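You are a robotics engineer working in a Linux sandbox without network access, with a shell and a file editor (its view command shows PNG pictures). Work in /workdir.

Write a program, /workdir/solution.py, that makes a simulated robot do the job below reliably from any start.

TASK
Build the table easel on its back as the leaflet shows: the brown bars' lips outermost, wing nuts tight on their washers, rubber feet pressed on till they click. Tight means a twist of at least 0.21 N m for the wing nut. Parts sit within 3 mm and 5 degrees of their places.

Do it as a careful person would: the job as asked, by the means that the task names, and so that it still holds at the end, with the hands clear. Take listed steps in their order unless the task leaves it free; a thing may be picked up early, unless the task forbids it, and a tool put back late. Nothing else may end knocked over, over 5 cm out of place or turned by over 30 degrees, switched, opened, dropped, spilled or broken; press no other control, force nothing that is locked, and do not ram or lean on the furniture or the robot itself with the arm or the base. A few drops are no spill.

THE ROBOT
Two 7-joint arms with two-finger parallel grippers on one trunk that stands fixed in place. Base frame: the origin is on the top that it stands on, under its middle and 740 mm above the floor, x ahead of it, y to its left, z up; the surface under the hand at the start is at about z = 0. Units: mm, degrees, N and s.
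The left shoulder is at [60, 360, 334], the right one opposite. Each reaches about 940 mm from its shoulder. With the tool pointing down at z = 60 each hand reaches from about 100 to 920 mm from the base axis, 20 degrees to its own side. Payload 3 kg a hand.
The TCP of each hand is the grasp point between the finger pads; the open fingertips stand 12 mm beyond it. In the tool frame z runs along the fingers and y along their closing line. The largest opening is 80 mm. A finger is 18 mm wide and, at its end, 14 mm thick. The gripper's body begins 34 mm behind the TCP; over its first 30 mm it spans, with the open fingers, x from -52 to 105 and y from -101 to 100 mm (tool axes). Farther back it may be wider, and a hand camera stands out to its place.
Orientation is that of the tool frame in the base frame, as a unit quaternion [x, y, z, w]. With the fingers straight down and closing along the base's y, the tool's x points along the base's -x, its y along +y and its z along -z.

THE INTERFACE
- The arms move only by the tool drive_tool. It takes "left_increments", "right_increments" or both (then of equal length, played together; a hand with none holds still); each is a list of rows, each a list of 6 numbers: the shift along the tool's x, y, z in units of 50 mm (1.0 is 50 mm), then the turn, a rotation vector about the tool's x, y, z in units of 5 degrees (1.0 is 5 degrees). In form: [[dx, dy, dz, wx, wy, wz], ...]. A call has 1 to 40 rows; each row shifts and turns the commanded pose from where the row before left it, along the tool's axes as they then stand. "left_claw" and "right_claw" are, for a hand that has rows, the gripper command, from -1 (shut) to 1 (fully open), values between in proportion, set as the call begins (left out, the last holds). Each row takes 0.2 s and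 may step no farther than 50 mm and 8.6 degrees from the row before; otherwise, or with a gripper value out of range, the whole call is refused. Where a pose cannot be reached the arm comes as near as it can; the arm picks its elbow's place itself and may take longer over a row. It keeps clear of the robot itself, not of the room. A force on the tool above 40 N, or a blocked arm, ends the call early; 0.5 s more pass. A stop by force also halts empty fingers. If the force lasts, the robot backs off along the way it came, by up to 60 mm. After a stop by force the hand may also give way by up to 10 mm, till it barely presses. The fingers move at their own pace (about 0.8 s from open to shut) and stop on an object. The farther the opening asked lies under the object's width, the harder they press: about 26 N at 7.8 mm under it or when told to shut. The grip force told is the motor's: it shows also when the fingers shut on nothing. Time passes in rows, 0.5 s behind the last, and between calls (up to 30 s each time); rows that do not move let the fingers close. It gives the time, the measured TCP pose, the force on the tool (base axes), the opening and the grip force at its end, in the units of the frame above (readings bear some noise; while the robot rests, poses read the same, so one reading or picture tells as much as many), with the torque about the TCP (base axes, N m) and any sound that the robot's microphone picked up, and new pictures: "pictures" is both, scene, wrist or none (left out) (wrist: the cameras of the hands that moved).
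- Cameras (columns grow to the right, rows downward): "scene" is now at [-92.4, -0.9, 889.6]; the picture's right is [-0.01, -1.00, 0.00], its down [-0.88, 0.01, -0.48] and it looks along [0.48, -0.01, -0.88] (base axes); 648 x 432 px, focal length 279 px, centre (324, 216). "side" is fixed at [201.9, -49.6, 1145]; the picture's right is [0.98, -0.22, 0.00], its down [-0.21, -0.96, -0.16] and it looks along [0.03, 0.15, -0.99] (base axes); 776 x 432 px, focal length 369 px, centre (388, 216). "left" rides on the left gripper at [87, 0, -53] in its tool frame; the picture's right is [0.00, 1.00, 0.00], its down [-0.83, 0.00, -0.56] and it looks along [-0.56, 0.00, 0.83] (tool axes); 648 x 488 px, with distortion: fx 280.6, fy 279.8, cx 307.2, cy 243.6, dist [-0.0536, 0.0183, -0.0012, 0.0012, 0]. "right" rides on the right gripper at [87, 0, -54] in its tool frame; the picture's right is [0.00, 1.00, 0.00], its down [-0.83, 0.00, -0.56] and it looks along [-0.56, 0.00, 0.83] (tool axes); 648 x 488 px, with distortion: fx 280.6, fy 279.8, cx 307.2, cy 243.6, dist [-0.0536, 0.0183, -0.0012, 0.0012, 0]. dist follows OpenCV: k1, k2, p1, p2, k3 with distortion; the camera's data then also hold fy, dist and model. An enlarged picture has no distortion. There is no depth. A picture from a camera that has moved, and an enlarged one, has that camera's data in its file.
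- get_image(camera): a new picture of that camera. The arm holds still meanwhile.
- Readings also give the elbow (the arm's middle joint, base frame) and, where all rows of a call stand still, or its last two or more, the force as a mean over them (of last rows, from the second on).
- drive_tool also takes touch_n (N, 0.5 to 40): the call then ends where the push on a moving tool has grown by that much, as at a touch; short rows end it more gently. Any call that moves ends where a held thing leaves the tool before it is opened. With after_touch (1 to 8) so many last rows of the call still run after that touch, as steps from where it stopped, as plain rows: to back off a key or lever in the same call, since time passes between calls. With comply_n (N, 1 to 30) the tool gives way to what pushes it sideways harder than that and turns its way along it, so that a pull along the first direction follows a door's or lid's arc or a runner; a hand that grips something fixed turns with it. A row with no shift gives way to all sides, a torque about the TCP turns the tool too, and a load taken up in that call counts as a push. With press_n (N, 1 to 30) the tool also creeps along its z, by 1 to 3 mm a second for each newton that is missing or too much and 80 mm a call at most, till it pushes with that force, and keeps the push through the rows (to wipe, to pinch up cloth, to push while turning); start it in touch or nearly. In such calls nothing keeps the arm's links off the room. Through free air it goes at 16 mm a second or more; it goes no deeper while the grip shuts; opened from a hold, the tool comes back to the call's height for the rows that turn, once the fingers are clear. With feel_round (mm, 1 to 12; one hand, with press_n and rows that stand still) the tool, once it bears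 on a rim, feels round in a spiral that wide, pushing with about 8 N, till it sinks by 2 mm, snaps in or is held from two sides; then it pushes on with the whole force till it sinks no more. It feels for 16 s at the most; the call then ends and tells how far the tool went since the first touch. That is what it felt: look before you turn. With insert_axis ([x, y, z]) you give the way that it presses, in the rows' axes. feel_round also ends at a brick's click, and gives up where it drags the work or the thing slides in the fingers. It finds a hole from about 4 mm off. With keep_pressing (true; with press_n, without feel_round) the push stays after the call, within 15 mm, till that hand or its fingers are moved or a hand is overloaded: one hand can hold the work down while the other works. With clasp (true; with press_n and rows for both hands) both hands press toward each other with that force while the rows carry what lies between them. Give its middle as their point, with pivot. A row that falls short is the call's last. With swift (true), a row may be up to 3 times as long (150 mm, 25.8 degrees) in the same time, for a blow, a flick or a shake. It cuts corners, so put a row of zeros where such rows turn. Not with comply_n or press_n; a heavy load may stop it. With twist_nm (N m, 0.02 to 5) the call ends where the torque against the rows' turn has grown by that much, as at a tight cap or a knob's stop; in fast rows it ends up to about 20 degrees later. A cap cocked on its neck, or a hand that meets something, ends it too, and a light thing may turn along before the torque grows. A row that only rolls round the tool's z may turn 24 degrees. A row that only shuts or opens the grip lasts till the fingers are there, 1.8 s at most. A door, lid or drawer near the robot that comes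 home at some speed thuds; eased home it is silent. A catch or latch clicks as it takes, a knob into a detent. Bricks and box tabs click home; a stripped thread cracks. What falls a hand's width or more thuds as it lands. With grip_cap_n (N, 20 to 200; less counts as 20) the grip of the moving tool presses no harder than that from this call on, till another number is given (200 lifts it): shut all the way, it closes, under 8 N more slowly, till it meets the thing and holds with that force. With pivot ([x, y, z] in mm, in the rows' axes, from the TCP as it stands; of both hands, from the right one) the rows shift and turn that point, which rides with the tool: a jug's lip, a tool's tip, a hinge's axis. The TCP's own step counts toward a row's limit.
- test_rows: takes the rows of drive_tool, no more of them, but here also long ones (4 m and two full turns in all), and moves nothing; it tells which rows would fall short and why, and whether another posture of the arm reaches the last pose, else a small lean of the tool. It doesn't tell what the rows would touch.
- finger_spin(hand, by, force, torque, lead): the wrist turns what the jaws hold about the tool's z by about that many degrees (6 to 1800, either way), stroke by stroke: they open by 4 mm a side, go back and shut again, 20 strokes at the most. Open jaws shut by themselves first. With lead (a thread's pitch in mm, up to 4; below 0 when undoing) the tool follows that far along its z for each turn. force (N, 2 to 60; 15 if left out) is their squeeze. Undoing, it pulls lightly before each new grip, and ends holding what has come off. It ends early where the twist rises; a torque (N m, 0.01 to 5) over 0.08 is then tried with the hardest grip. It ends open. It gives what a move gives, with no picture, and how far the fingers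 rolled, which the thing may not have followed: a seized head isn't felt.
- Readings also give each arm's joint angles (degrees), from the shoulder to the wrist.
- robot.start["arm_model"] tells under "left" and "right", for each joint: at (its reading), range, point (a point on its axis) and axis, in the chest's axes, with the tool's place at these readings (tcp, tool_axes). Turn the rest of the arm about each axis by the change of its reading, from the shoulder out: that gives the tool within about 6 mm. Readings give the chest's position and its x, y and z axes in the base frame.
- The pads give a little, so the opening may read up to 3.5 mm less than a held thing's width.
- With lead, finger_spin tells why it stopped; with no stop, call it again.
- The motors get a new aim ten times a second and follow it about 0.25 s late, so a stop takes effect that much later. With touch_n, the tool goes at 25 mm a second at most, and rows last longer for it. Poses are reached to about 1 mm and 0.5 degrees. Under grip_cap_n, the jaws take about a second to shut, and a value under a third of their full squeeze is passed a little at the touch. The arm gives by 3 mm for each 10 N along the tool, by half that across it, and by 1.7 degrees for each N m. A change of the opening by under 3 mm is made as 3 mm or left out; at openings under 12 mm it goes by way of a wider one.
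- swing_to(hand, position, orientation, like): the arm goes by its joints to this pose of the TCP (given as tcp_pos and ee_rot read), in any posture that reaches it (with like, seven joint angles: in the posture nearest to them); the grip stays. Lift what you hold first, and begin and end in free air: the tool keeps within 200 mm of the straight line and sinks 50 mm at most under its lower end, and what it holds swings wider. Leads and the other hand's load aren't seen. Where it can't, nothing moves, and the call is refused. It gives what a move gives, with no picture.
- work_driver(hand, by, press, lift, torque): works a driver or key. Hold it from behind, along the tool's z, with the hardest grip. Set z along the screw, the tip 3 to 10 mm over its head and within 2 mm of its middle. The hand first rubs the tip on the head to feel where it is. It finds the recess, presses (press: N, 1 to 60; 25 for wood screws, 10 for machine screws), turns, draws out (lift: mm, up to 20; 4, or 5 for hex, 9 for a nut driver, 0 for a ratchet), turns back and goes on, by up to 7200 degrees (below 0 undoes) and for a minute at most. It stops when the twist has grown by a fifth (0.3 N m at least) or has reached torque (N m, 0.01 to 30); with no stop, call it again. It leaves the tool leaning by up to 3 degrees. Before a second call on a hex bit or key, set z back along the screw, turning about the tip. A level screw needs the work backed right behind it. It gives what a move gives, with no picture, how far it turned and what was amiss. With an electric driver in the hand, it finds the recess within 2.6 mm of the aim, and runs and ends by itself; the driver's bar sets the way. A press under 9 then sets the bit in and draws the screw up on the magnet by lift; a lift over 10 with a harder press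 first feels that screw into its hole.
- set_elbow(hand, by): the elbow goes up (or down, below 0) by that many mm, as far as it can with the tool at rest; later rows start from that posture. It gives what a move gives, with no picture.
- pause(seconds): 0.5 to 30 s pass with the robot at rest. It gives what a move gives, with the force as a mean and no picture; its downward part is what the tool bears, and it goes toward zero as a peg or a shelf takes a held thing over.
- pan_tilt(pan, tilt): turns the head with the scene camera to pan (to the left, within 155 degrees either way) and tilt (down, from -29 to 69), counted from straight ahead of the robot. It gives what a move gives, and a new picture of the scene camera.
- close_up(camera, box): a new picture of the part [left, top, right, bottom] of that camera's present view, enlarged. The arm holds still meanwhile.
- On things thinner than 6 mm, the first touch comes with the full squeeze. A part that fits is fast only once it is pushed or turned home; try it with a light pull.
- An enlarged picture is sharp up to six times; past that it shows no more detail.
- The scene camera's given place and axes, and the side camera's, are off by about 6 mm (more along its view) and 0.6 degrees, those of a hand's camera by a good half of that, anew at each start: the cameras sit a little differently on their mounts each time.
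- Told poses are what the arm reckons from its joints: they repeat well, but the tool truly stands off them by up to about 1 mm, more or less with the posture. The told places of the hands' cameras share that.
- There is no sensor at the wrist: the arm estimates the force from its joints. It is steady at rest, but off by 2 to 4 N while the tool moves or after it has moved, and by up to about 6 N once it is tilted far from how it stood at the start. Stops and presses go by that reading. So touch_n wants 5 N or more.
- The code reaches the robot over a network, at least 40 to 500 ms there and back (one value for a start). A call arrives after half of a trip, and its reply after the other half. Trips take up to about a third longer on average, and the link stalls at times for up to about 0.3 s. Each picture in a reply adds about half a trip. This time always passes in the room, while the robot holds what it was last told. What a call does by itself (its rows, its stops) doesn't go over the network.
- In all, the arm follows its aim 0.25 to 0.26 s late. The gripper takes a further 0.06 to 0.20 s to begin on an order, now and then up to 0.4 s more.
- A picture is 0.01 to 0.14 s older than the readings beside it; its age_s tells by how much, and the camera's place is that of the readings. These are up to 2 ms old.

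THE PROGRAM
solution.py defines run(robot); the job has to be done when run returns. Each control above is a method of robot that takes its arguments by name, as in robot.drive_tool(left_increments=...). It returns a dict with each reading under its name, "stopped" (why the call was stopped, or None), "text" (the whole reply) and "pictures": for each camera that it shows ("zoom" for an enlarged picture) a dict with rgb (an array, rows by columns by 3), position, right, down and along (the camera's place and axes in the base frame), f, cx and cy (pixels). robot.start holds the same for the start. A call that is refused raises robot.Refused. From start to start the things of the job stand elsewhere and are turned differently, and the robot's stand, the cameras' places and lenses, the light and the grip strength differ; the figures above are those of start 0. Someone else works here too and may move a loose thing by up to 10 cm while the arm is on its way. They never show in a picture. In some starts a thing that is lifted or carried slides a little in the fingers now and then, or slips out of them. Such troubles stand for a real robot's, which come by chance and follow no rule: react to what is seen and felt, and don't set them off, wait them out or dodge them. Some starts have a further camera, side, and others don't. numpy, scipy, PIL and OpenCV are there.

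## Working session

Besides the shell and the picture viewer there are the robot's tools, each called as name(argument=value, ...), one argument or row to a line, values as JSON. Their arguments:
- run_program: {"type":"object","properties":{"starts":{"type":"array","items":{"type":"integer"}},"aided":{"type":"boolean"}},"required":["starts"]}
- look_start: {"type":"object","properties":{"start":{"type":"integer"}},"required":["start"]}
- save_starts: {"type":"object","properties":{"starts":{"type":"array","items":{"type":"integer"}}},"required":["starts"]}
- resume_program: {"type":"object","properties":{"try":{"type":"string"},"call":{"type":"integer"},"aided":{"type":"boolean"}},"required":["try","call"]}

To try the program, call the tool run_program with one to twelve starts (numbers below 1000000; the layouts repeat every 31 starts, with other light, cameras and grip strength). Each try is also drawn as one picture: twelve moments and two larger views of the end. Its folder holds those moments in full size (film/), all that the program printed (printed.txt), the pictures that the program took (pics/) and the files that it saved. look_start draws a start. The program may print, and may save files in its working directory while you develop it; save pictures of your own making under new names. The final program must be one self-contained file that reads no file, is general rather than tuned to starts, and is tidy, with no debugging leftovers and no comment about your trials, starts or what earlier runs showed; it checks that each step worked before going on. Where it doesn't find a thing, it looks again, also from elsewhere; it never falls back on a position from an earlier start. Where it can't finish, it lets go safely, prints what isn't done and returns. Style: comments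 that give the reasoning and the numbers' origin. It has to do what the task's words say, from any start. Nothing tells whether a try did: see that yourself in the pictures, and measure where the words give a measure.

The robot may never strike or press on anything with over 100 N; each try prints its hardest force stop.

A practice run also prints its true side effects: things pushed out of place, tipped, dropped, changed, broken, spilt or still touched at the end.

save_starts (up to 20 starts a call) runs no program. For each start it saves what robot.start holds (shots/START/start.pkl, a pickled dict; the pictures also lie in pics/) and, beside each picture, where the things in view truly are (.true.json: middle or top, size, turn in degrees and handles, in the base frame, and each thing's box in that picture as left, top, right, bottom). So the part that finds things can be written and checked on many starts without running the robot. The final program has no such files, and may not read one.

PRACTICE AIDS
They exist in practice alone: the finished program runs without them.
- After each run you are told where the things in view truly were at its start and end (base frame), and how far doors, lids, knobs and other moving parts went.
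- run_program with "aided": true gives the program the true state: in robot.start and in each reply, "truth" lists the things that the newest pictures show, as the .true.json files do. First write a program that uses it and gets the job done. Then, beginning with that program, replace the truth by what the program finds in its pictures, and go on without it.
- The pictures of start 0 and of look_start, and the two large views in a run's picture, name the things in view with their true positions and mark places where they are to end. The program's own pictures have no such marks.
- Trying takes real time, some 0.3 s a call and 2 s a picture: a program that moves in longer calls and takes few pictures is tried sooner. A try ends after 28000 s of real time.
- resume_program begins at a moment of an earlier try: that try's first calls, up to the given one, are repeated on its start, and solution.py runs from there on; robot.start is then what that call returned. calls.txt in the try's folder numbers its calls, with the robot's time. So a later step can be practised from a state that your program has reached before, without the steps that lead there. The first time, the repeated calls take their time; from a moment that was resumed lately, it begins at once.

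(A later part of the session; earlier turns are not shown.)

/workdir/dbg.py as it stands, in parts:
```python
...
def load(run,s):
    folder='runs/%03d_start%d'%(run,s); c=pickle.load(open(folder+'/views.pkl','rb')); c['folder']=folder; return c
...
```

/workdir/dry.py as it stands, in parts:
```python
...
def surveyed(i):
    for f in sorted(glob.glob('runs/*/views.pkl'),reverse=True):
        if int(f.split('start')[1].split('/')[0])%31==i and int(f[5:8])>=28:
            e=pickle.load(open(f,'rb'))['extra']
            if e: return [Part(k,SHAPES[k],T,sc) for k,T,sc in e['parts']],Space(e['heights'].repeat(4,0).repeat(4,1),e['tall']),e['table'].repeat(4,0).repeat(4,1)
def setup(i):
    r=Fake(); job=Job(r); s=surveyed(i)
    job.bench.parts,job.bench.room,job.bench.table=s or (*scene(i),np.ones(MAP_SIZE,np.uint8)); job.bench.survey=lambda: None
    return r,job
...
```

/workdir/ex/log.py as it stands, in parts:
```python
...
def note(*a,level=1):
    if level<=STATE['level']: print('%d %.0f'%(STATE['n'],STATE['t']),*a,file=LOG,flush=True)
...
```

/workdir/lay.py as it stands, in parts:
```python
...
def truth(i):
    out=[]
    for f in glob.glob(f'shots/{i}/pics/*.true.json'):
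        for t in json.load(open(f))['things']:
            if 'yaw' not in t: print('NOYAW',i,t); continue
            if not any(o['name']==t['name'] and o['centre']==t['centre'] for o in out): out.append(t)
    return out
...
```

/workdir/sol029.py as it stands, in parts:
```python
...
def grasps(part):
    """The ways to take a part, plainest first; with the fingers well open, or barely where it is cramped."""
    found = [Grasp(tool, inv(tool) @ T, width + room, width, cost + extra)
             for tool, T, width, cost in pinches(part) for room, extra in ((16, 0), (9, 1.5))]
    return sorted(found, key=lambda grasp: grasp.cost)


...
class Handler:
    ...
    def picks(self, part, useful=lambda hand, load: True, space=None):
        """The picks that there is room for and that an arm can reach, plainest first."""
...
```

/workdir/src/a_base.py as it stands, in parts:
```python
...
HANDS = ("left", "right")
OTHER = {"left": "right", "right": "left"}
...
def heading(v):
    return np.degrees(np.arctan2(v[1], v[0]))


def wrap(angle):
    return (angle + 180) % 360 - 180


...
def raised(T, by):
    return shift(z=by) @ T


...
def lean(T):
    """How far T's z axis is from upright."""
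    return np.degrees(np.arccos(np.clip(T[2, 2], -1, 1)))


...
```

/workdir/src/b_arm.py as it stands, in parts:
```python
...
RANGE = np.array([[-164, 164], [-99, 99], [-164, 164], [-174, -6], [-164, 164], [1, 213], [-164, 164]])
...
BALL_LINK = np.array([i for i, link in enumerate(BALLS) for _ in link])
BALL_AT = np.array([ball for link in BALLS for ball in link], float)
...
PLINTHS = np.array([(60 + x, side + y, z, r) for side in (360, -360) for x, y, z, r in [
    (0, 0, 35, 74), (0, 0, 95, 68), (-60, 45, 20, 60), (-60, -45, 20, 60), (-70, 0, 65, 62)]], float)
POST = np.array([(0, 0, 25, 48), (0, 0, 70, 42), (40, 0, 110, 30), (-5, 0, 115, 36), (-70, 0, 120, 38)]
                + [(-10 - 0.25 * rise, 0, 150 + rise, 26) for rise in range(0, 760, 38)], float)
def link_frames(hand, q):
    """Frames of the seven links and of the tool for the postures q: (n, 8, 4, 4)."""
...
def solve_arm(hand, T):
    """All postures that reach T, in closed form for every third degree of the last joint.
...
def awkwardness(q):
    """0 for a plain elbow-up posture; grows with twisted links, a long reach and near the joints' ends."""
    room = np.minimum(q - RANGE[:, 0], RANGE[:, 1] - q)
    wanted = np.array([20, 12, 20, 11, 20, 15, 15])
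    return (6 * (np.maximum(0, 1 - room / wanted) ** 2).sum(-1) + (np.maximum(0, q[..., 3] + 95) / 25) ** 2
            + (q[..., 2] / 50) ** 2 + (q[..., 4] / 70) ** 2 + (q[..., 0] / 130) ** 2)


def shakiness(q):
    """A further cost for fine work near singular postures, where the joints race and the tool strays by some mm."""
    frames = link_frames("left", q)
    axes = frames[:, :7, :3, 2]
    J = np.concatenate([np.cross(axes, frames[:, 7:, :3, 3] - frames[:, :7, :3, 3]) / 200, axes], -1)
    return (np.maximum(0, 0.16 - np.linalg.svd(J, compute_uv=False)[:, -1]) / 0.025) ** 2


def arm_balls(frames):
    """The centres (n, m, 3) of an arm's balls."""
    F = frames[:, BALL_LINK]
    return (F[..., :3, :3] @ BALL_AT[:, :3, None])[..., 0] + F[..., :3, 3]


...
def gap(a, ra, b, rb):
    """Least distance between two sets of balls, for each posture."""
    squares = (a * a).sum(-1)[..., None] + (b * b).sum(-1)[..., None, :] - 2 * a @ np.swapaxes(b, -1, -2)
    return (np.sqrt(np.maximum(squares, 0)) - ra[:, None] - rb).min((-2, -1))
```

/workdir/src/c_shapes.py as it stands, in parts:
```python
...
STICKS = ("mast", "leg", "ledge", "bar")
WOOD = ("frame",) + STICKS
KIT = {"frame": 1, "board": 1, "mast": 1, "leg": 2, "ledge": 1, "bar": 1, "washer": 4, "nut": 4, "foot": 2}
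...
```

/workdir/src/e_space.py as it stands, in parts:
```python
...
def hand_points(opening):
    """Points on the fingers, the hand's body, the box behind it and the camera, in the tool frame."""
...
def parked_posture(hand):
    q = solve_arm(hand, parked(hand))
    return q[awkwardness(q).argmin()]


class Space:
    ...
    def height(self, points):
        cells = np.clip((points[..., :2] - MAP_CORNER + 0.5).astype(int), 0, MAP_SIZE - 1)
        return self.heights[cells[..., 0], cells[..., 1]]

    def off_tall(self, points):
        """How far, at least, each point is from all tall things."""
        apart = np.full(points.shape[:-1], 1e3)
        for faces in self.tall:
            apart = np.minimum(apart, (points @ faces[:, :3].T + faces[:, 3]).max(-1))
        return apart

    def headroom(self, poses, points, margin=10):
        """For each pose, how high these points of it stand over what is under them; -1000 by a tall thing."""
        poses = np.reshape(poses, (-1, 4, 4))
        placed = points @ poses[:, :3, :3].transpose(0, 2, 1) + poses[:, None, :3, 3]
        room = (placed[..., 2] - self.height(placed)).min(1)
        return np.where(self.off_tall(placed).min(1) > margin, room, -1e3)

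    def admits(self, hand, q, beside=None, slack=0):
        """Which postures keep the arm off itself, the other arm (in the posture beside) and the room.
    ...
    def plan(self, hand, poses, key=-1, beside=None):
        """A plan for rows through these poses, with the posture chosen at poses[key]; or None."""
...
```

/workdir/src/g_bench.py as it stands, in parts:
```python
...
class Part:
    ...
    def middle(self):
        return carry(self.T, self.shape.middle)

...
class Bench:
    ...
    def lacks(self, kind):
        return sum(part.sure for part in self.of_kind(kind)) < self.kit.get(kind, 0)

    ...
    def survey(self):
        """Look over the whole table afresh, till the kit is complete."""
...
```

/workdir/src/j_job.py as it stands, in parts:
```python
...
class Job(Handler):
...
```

```bash
cd /workdir && cp -r src src_0700 && cat > t4.py <<'E'
from dry import *
def why(space,hand,path,beside=None):
    a=space.admits(hand,path,beside)
    if a.all(): return 'ok'
    q=path[np.argmin(a)][None]; b=arm_balls(link_frames(hand,q)); R=BALL_AT[:,3]; o=arm_balls(link_frames(OTHER[hand],parked_posture(OTHER[hand]) if beside is None else beside)); mv=BALL_LINK>1; L=(BALL_LINK>1)&(BALL_LINK<7)
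    if ((q<RANGE[:,0])|(q>RANGE[:,1])).any(): return 'range'
    G=R+np.where(BALL_LINK==7,30,10)
    d=dict(self=gap(b[:,BALL_LINK>3],G[BALL_LINK>3],b[:,BALL_LINK<2],R[BALL_LINK<2])[0]-15,pl=gap(b[:,mv],G[mv],PLINTHS[:,:3],PLINTHS[:,3])[0]-12,post=gap(b[:,mv],R[mv],POST[:,:3],POST[:,3])[0]-12,other=gap(b[:,mv],R[mv],o,R)[0]-44,tall=(space.off_tall(b[:,L])-R[L]).min()-12,low=(b[:,L,2]-R[L]-space.height(b[:,L])).min()-15)
    return ''.join('%s%.0f'%kv for kv in d.items() if kv[1]<=0)
def explain(job,part,space):
    seen=[]
    for g in grasps(part):
        if g.opening-g.width>10: continue
        hr=space.headroom(raised(g.tool,1),hand_points(round(g.opening)))[0]; s=''
        for h in HANDS:
            q=solve_arm(h,g.tool)
            if not len(q): s+=' '+h[0]+'-'; continue
            c=awkwardness(q)+shakiness(q); q=q[c.argsort()]; c=np.sort(c); a=space.admits(h,q); s+=' %s%.0f%s'%(h[0],c[0],why(space,h,q[:1]))+('(%.0f)'%c[a][0] if a.any() and not a[0] else '')
        seen.append('[%d/%d r%s%s]'%(wrap(heading(g.tool[:,1])+90),np.degrees(np.arcsin(g.tool[2,0])),'T' if hr<-500 else '%d'%hr,s if hr>-500 else ''))
    return ' '.join(seen[:14])
E
cat > t23.py <<'E'
# which parts have no pick, in every surveyed layout
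from t4 import *
verbose='-v' in sys.argv
for i in [int(a) for a in sys.argv[1:] if a!='-v'] or range(31):
    if not surveyed(i): continue
    r,job=setup(i); out=[]
    for part in job.bench.parts:
        if part.kind=='board' or not part.sure: continue
        small=part.kind in('washer','nut','foot')
        gone=[p for p in job.bench.parts if p is not part and (p.kind in WOOD and small or p.kind in STICKS and part.kind in STICKS and STICKS.index(p.kind)<STICKS.index(part.kind))]
        space=job.bench.space(*gone)
        P=list(itertools.islice(job.picks(part,space=space),6)); best=min([p.plan.cost for p in P],default=99)
        if best>4: out.append('%s%s z%d h%d lean%d s%.2f %s'%(part.kind,part.middle[:2].round().astype(int),part.T[2,3],heading(part.T[:,0]),lean(part.T),part.score,'NONE' if not P else '%.1f'%best)+('\n      '+explain(job,part,space)+'\n' if verbose and not P else ''))
    print(i,'; '.join(out),flush=True)
E
timeout 550 python t23.py -v 1 5 6 7 8 9 10 12 14 15
```

```text
1 nut[ 392 -354] z0 h120 lean0 s0.82 NONE
      [-59/0 rT] [120/0 rT] [-59/20 rT] [-59/-20 rT] [120/20 rT] [120/-20 rT] [-59/36 rT] [-59/-36 rT] [120/36 rT] [120/-36 rT] [-59/54 rT] [120/54 rT]
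; ledge[ 206 -437] z0 h176 lean0 s0.87 NONE
      [176/0 r-87 l- r5pl-37] [-3/0 r2 l- r5pl-3] [176/0 r-87 l- r8self-11pl-53] [-3/0 r2 l- r8pl-26] [176/0 r-6 l- r4pl-15] [-3/0 r-5 l- r4ok] [176/19 r0 l- r5pl-18] [176/-19 r-118 l- r-] [-3/19 r2 l- r-] [-3/-19 r0 l- r5ok] [176/0 r-102 l28pl-60post-1other-82 r12self-19pl-60] [-3/0 r-102 l28pl-47post-1other-82low-56 r12self-21pl-47] [176/19 r-59 l- r4self-18pl-40] [176/-19 r-118 l10pl-66post-21other-109low-7 r-]
; washer[ 241 -545] z15 h-90 lean0 s0.78 6.5; washer[ 241 -493] z15 h-90 lean0 s0.77 4.6; nut[ 535 -540] z0 h163 lean0 s0.84 NONE
      [-16/0 rT] [163/0 rT] [-16/20 rT] [-16/-20 rT] [163/20 rT] [163/-20 rT] [-16/36 rT] [-16/-36 rT] [163/36 rT] [163/-36 rT] [-16/54 rT] [163/54 rT]

5 nut[ 48 -72] z0 h127 lean0 s0.91 5.9; nut[ 422 -109] z0 h-43 lean0 s0.83 NONE
      [136/0 rT] [-43/0 rT] [136/20 rT] [136/-20 rT] [-43/20 rT] [-43/-20 rT] [136/36 rT] [136/-36 rT] [-43/36 rT] [-43/-36 rT] [136/54 rT] [-43/54 r-8 l10low-14 r1ok]

6 washer[187 -99] z-1 h0 lean0 s0.69 NONE
      [0/0 r-18 l0ok r2ok] [30/0 r-18 l0ok r2ok] [60/0 r-17 l0ok r2ok] [90/0 r-18 l0ok r2ok] [120/0 r-18 l0ok r2ok] [150/0 r-18 l0ok r2ok] [-180/0 r-18 l0ok r2ok] [-150/0 r-18 l0ok r2ok] [-120/0 r-17 l1ok r2ok] [-90/0 r-18 l0ok r2ok] [-59/0 r-18 l0ok r2ok] [-30/0 r-18 l0ok r2ok]

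7 nut[ 166 -203] z0 h-27 lean0 s0.89 NONE
      [152/0 r3 l0pl-25other-5 r4self-1pl-25] [-27/0 r3 l0pl-25other-5 r4self-1pl-25] [152/20 r3 l0pl-20 r4pl-20] [152/-20 r3 l1pl-27other-1 r5self-2pl-27] [-27/20 r3 l1pl-27other-1 r5self-2pl-27] [-27/-20 r3 l0pl-20 r4pl-20] [152/36 r3 l0pl-16 r4pl-16] [152/-36 r-4 l2pl-28post-80 r4pl-28post-26] [-27/36 r-4 l2pl-28post-80 r4pl-28post-26] [-27/-36 r-13 l0pl-16 r4pl-16] [152/54 r-10 l1pl-10low-14 r1pl-10] [-27/54 r-39 l3pl-28low-14 r2pl-28]

8 
9 bar[ 511 -241] z0 h-69 lean0 s0.95 NONE
      [-69/0 r-102 l1tall-37 r0ok] [110/0 rT] [-69/0 r-102 l2tall-37 r0ok] [110/0 rT] [-69/0 r-102 l1tall-32 r0ok] [110/0 rT] [-69/20 r-101 l0tall-30 r1tall-9] [-69/-20 r-108 l- r0ok] [110/20 r-108 l- r0ok] [110/-20 rT] [-69/20 r-108 l0tall-35 r1tall-2] [-69/-20 r-105 l- r0ok] [110/20 r-105 l- r0ok] [110/-20 rT]

10 nut[ 166 -398] z0 h-39 lean0 s0.88 NONE
      [140/0 r-86 l2pl-85other-49 r12self-29pl-85] [-39/0 r-90 l2pl-55other-75low-56 r12self-18pl-55] [140/20 r-64 l- r4self-43pl-71] [140/-20 r-118 l1pl-98other-101low-66 r-] [-39/20 r-109 l1pl-75other-101low-85 r-] [-39/-20 r-73 l- r4self-5pl-36] [140/36 r-49 l- r7self-34pl-46] [140/-36 r-146 l1pl-95post-27other-108low-83 r15self-92pl-95low-86] [-39/36 r-127 l1pl-85post-27other-108low-119 r15self-92pl-85low-86] [-39/-36 r3 l- r7self-45pl-17] [140/54 r0 l- r0self-4pl-11] [-39/54 r-149 l2pl-97post-48other-74low-164 r5self-56pl-97low-114]

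12 nut[ 263 -100] z0 h28 lean0 s0.89 NONE
      [-151/0 r-5 l0ok r0ok] [28/0 r-5 l0ok r0ok] [-151/20 r-5 l0ok r0ok] [-151/-20 r-5 l1ok r5ok] [28/20 r-5 l1ok r4ok] [28/-20 r-5 l0ok r0ok] [-151/36 r-5 l1ok r0ok] [-151/-36 r-5 l2post-63(3) r5ok] [28/36 r-5 l1ok r5ok] [28/-36 r-5 l1ok r0ok] [-151/54 r-5 l1low-14 r0ok] [28/54 r-17 l1low-14 r5ok]

14 nut[ 411 -267] z8 h82 lean114 s0.84 NONE
      [-7/-28 r-6 l4tall-48 r0ok] [-7/-36 r-20 l- r0ok] [-7/-20 r-1 l2tall-20(3) r0ok]

15 nut[  30 -239] z0 h38 lean0 s0.86 NONE
      [-141/0 r-31 l1pl-72other-39 r10self-41pl-72] [38/0 r-31 l0pl-72other-39 r10self-40pl-72] [-141/20 r-29 l1pl-56other-17 r4self-18pl-56] [-141/-20 r-25 l1pl-94other-57 r12self-61pl-94] [38/20 r-25 l1pl-94other-50 r12self-51pl-94] [38/-20 r-29 l1pl-56other-17 r4self-18pl-56] [-141/36 r-22 l1pl-46other-2 r6self-3pl-46] [-141/-36 r-27 l1pl-100other-89 r7self-48pl-100] [38/36 r-27 l1pl-100post-5other-67 r7self-45pl-100] [38/-36 r-22 l1pl-46other-0 r6pl-46] [-141/54 r-7 l1pl-33low-14 r2pl-33] [38/54 r-26 l2pl-104post-45other-49low-14 r8self-24pl-104]
```

```bash
cd /workdir && for L in 1 5 7 9 10 15 16 19 20 22 25 28; do python - <<E
import glob,pickle
for f in sorted(glob.glob('runs/*/views.pkl'),reverse=True):
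    if int(f.split('start')[1].split('/')[0])%31==$L and int(f[5:8])>=28:
        if pickle.load(open(f,'rb'))['extra']: print($L,f); break
E
done; ls shots/1/pics; python - <<'E'
import lay
for L in (1,15):
    for t in lay.truth(L): print(L,t['name'],t['centre'],t.get('size'),t['yaw'],t['tilt'])
E
```

```text
1 runs/029_start125/views.pkl
5 runs/029_start129/views.pkl
7 runs/029_start131/views.pkl
9 runs/029_start133/views.pkl
10 runs/031_start134/views.pkl
15 runs/031_start139/views.pkl
16 runs/031_start140/views.pkl
19 runs/031_start143/views.pkl
20 runs/031_start144/views.pkl
22 runs/031_start146/views.pkl
25 runs/029_start149/views.pkl
28 runs/029_start152/views.pkl
000_left.json
000_left.png
000_left.true.json
000_right.json
000_right.png
000_right.true.json
000_scene.json
000_scene.png
000_scene.true.json
000_side.json
000_side.png
000_side.true.json
1 easel back frame [240.0, -249.0, 25.0] [199.0, 180.0, 50.0] -110.0 0
1 easel leg [327.0, 16.0, 6.0] [12.0, 18.0, 266.0] 5.0 90
1 easel leg [237.0, 64.0, 6.0] [12.0, 18.0, 266.0] 6.0 90
1 easel mast [279.0, -47.0, 6.0] [280.0, 20.0, 12.0] 174.0 0
1 canvas ledge [207.0, -436.0, 16.0] [184.0, 24.0, 32.0] -3.0 0
1 top clamp bar [422.0, -568.0, 12.0] [108.0, 24.0, 24.0] 111.0 0
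1 easel washer [242.0, -492.0, 18.0] [18.0, 18.0, 2.0] 90.0 0
1 easel washer [242.0, -544.0, 18.0] [18.0, 18.0, 2.0] 90.0 0
1 easel washer [242.0, -596.0, 18.0] [18.0, 18.0, 2.0] 90.0 0
1 easel washer [242.0, -648.0, 18.0] [18.0, 18.0, 2.0] 90.0 0
1 wing nut [445.0, -691.0, 9.0] [33.0, 14.0, 18.0] 86.0 0
1 wing nut [138.0, -643.0, 9.0] [33.0, 14.0, 18.0] 47.0 0
1 wing nut [392.0, -353.0, 9.0] [33.0, 14.0, 18.0] 121.0 0
1 wing nut [535.0, -539.0, 9.0] [33.0, 14.0, 18.0] -16.0 0
1 rubber foot [412.0, -410.0, 10.0] [18.0, 18.0, 20.0] -157.0 0
1 rubber foot [192.0, -735.0, 10.0] [18.0, 18.0, 20.0] 50.0 0
15 easel back frame [232.0, 93.0, 25.0] [199.0, 180.0, 50.0] -92.0 0
15 easel leg [286.0, 378.0, 6.0] [12.0, 18.0, 266.0] -6.0 90
15 easel leg [410.0, 473.0, 6.0] [12.0, 18.0, 266.0] -3.0 90
15 easel mast [274.0, 590.0, 6.0] [280.0, 20.0, 12.0] 176.0 0
15 canvas ledge [410.0, -160.0, 16.0] [184.0, 24.0, 32.0] -88.0 0
15 top clamp bar [472.0, -178.0, 12.0] [108.0, 24.0, 24.0] 97.0 0
15 wing nut [358.0, 125.0, 9.0] [33.0, 14.0, 18.0] 41.0 0
15 wing nut [127.0, -150.0, 9.0] [33.0, 14.0, 18.0] -167.0 0
15 wing nut [87.0, -44.0, 9.0] [33.0, 14.0, 18.0] -15.0 0
15 wing nut [29.0, -239.0, 9.0] [33.0, 14.0, 18.0] 39.0 0
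15 rubber foot [283.0, -312.0, 10.0] [18.0, 18.0, 20.0] -87.0 0
15 rubber foot [363.0, -54.0, 8.0] [18.0, 18.0, 20.0] 162.0 87
15 easel leaflet [577.0, 135.0, 133.0] [420.0, 193.0, 265.0] -83.0 0
```

```bash
cd /workdir && cat mont.py; python mont.py pics/a.png 2 648 shots/1/pics/*scene.png shots/15/pics/*scene.png shots/10/pics/*scene.png shots/5/pics/*scene.png
```

```text
import sys,glob,cv2,numpy as np
def mont(files,out,cols=3,w=648):
    ims=[]
    for f in files:
        im=cv2.imread(f); h=w*3//4
        k=min(w/im.shape[1],h/im.shape[0]); im=cv2.resize(im,None,fx=k,fy=k,interpolation=cv2.INTER_AREA if k<1 else cv2.INTER_CUBIC)
        c=np.zeros((h,w,3),np.uint8); c[:im.shape[0],:im.shape[1]]=im[:h,:w]
        cv2.putText(c,f.split('/')[-1][:-4],(5,18),0,.55,(0,255,255),1); ims.append(c)
    while len(ims)%cols: ims.append(ims[0]*0)
    cv2.imwrite(out,np.vstack([np.hstack(ims[i:i+cols]) for i in range(0,len(ims),cols)]))
if __name__=='__main__':
    out,cols,w=sys.argv[1],int(sys.argv[2]),int(sys.argv[3]); mont(sys.argv[4:],out,cols,w)
```

View /workdir/pics/a.png

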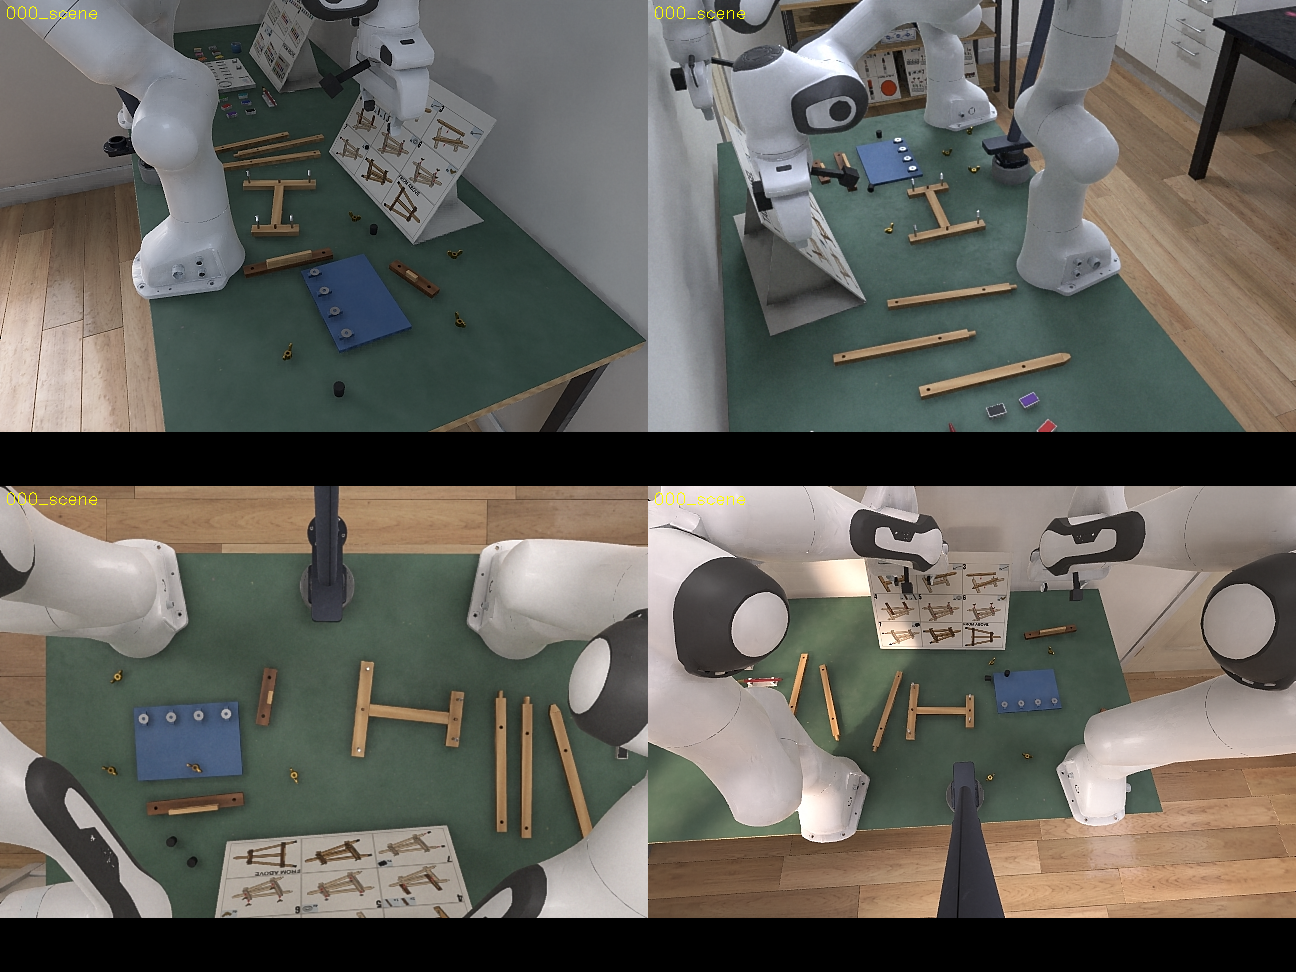

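```bash
cd /workdir && cat ex/sv2.py; ls runs | grep -E '^03' | sed 's/.*start//' | awk '{printf "%d ", $1%31}'; echo; cat > ex/sv3.py <<'E'

def main(robot):
    job=Job(robot); job.bench.survey()
    note('LACKS',[k for k in KIT if job.bench.lacks(k)],[(p.kind,round(p.score,2)) for p in job.bench.parts if not p.sure])
E
python build.py ex/log.py ex/sv3.py; cat build.py
```

```text
def main(robot):
    job=Job(robot); b=job.bench; b.survey(); link=job.arms['left'].link
    note('RESULT',{k:[round(p.score,2) for p in b.of_kind(k)] for k in KIT},'lacks',[k for k in KIT if b.lacks(k)])
    rng=np.random.default_rng(int(abs(robot.start['right_tcp_pos'][1])*10)); out=STATE['extra']['probes']=[]; space=b.space()
    def probe(arm,mid,goal):
        poses=between(arm.aim,mid,50,8.5); poses=poses if len(poses)<17 else None
        if poses is None: return
        n=len(poses); d=goal-mid[:3,3]; poses+=[shift(*d*k/(40-n))@mid for k in range(1,41-n)]
        if not Space().admits(arm.hand,glide(arm.hand,arm.q,poses[:n+2]),arm.other.q).all(): return
        rows=np.array([untwist(inv(A)@B) for A,B in zip([arm.aim]+poses,poses)])/(50,50,50,5,5,5)
        try: r=robot.test_rows(**{arm.hand+'_increments':rows.round(6).tolist()})
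        except robot.Refused as e: return
        out.append((arm.hand,arm.q,arm.other.q,poses,r['text'][:600])); return True
    for hand in HANDS:
        arm=job.arms[hand]; s=SHOULDER[hand]; side=np.sign(s[1])
        for k in range(3):
            try:
                bearing=rng.uniform(-65,50)*side; yaw=rng.uniform(0,360)
                at=lambda r,z,be: np.r_[s[:2]+r*np.array([np.cos(np.radians(be)),np.sin(np.radians(be))]),z]
                plan=next(filter(None,(space.plan(hand,[down(at(300,130,bearing),yaw+j)]) for j in range(0,360,60))),None)
                if not plan or not space.takes(raised(plan.poses[0],-20),80): continue
                arm.travel(space,plan); link.settle(); y0=heading(arm.aim[:,1])+90; n=0
                for j in range(60):
                    be=bearing+rng.uniform(-25,25); z=rng.uniform(14,70); T=down(at(300,z,be),y0+rng.uniform(-80,80),rng.choice(TILTS))
                    goal=at(60,z,be) if j%3 else np.array([20,0,z]) if abs(be+50*side)<30 else at(60,z,be)
                    n+=bool(probe(arm,T,goal))
                    if n==12: break
            except Trouble as t: note('TROUBLE',t)
    # arm against arm
    for k in range(3):
        try:
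            h=job.arms[HANDS[k%2]]; arm=h.other; side=np.sign(SHOULDER[h.hand][1]); c=np.array([rng.uniform(250,350),rng.uniform(-60,60),130])
            arm.park(space)
            p1=next(filter(None,(space.plan(h.hand,[down(c+(0,60*side,0),rng.uniform(0,360),rng.choice(TILTS))]) for j in range(9))),None)
            h.travel(space,p1); h.anchored=True
            p2=next(filter(None,(space.plan(arm.hand,[down(c+(0,-290*side,0),rng.uniform(0,360))],beside=h.q) for j in range(9))),None)
            arm.travel(space,p2); link.settle(); y0=heading(arm.aim[:,1])+90; n=0
            for j in range(50):
                T=down(arm.aim[:3,3]+rng.uniform(-1,1,3)*(90,30,20)+(0,0,rng.choice([0,0,100])),y0+rng.uniform(-80,80),rng.choice(TILTS))
                n+=bool(probe(arm,T,np.r_[c[0]+rng.uniform(-80,80),c[1]+40*side,T[2,3]]))
                if n==12: break
            h.anchored=False
        except (Trouble,AttributeError) as t: note('TROUBLE',t); h.anchored=False
5 2 3 10 11 13 15 16 17 18 19 20 22 
import sys,glob
parts=[f for f in sorted(glob.glob('src/*.py'))]
extra=[a for a in sys.argv[1:] if not a.startswith('-')]
text=''.join(open(f).read() for f in parts+extra)
if not extra: text=''.join(l for l in text.splitlines(True) if not l.rstrip().endswith('#DBG'))
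open('solution.py','w').write(text)
```

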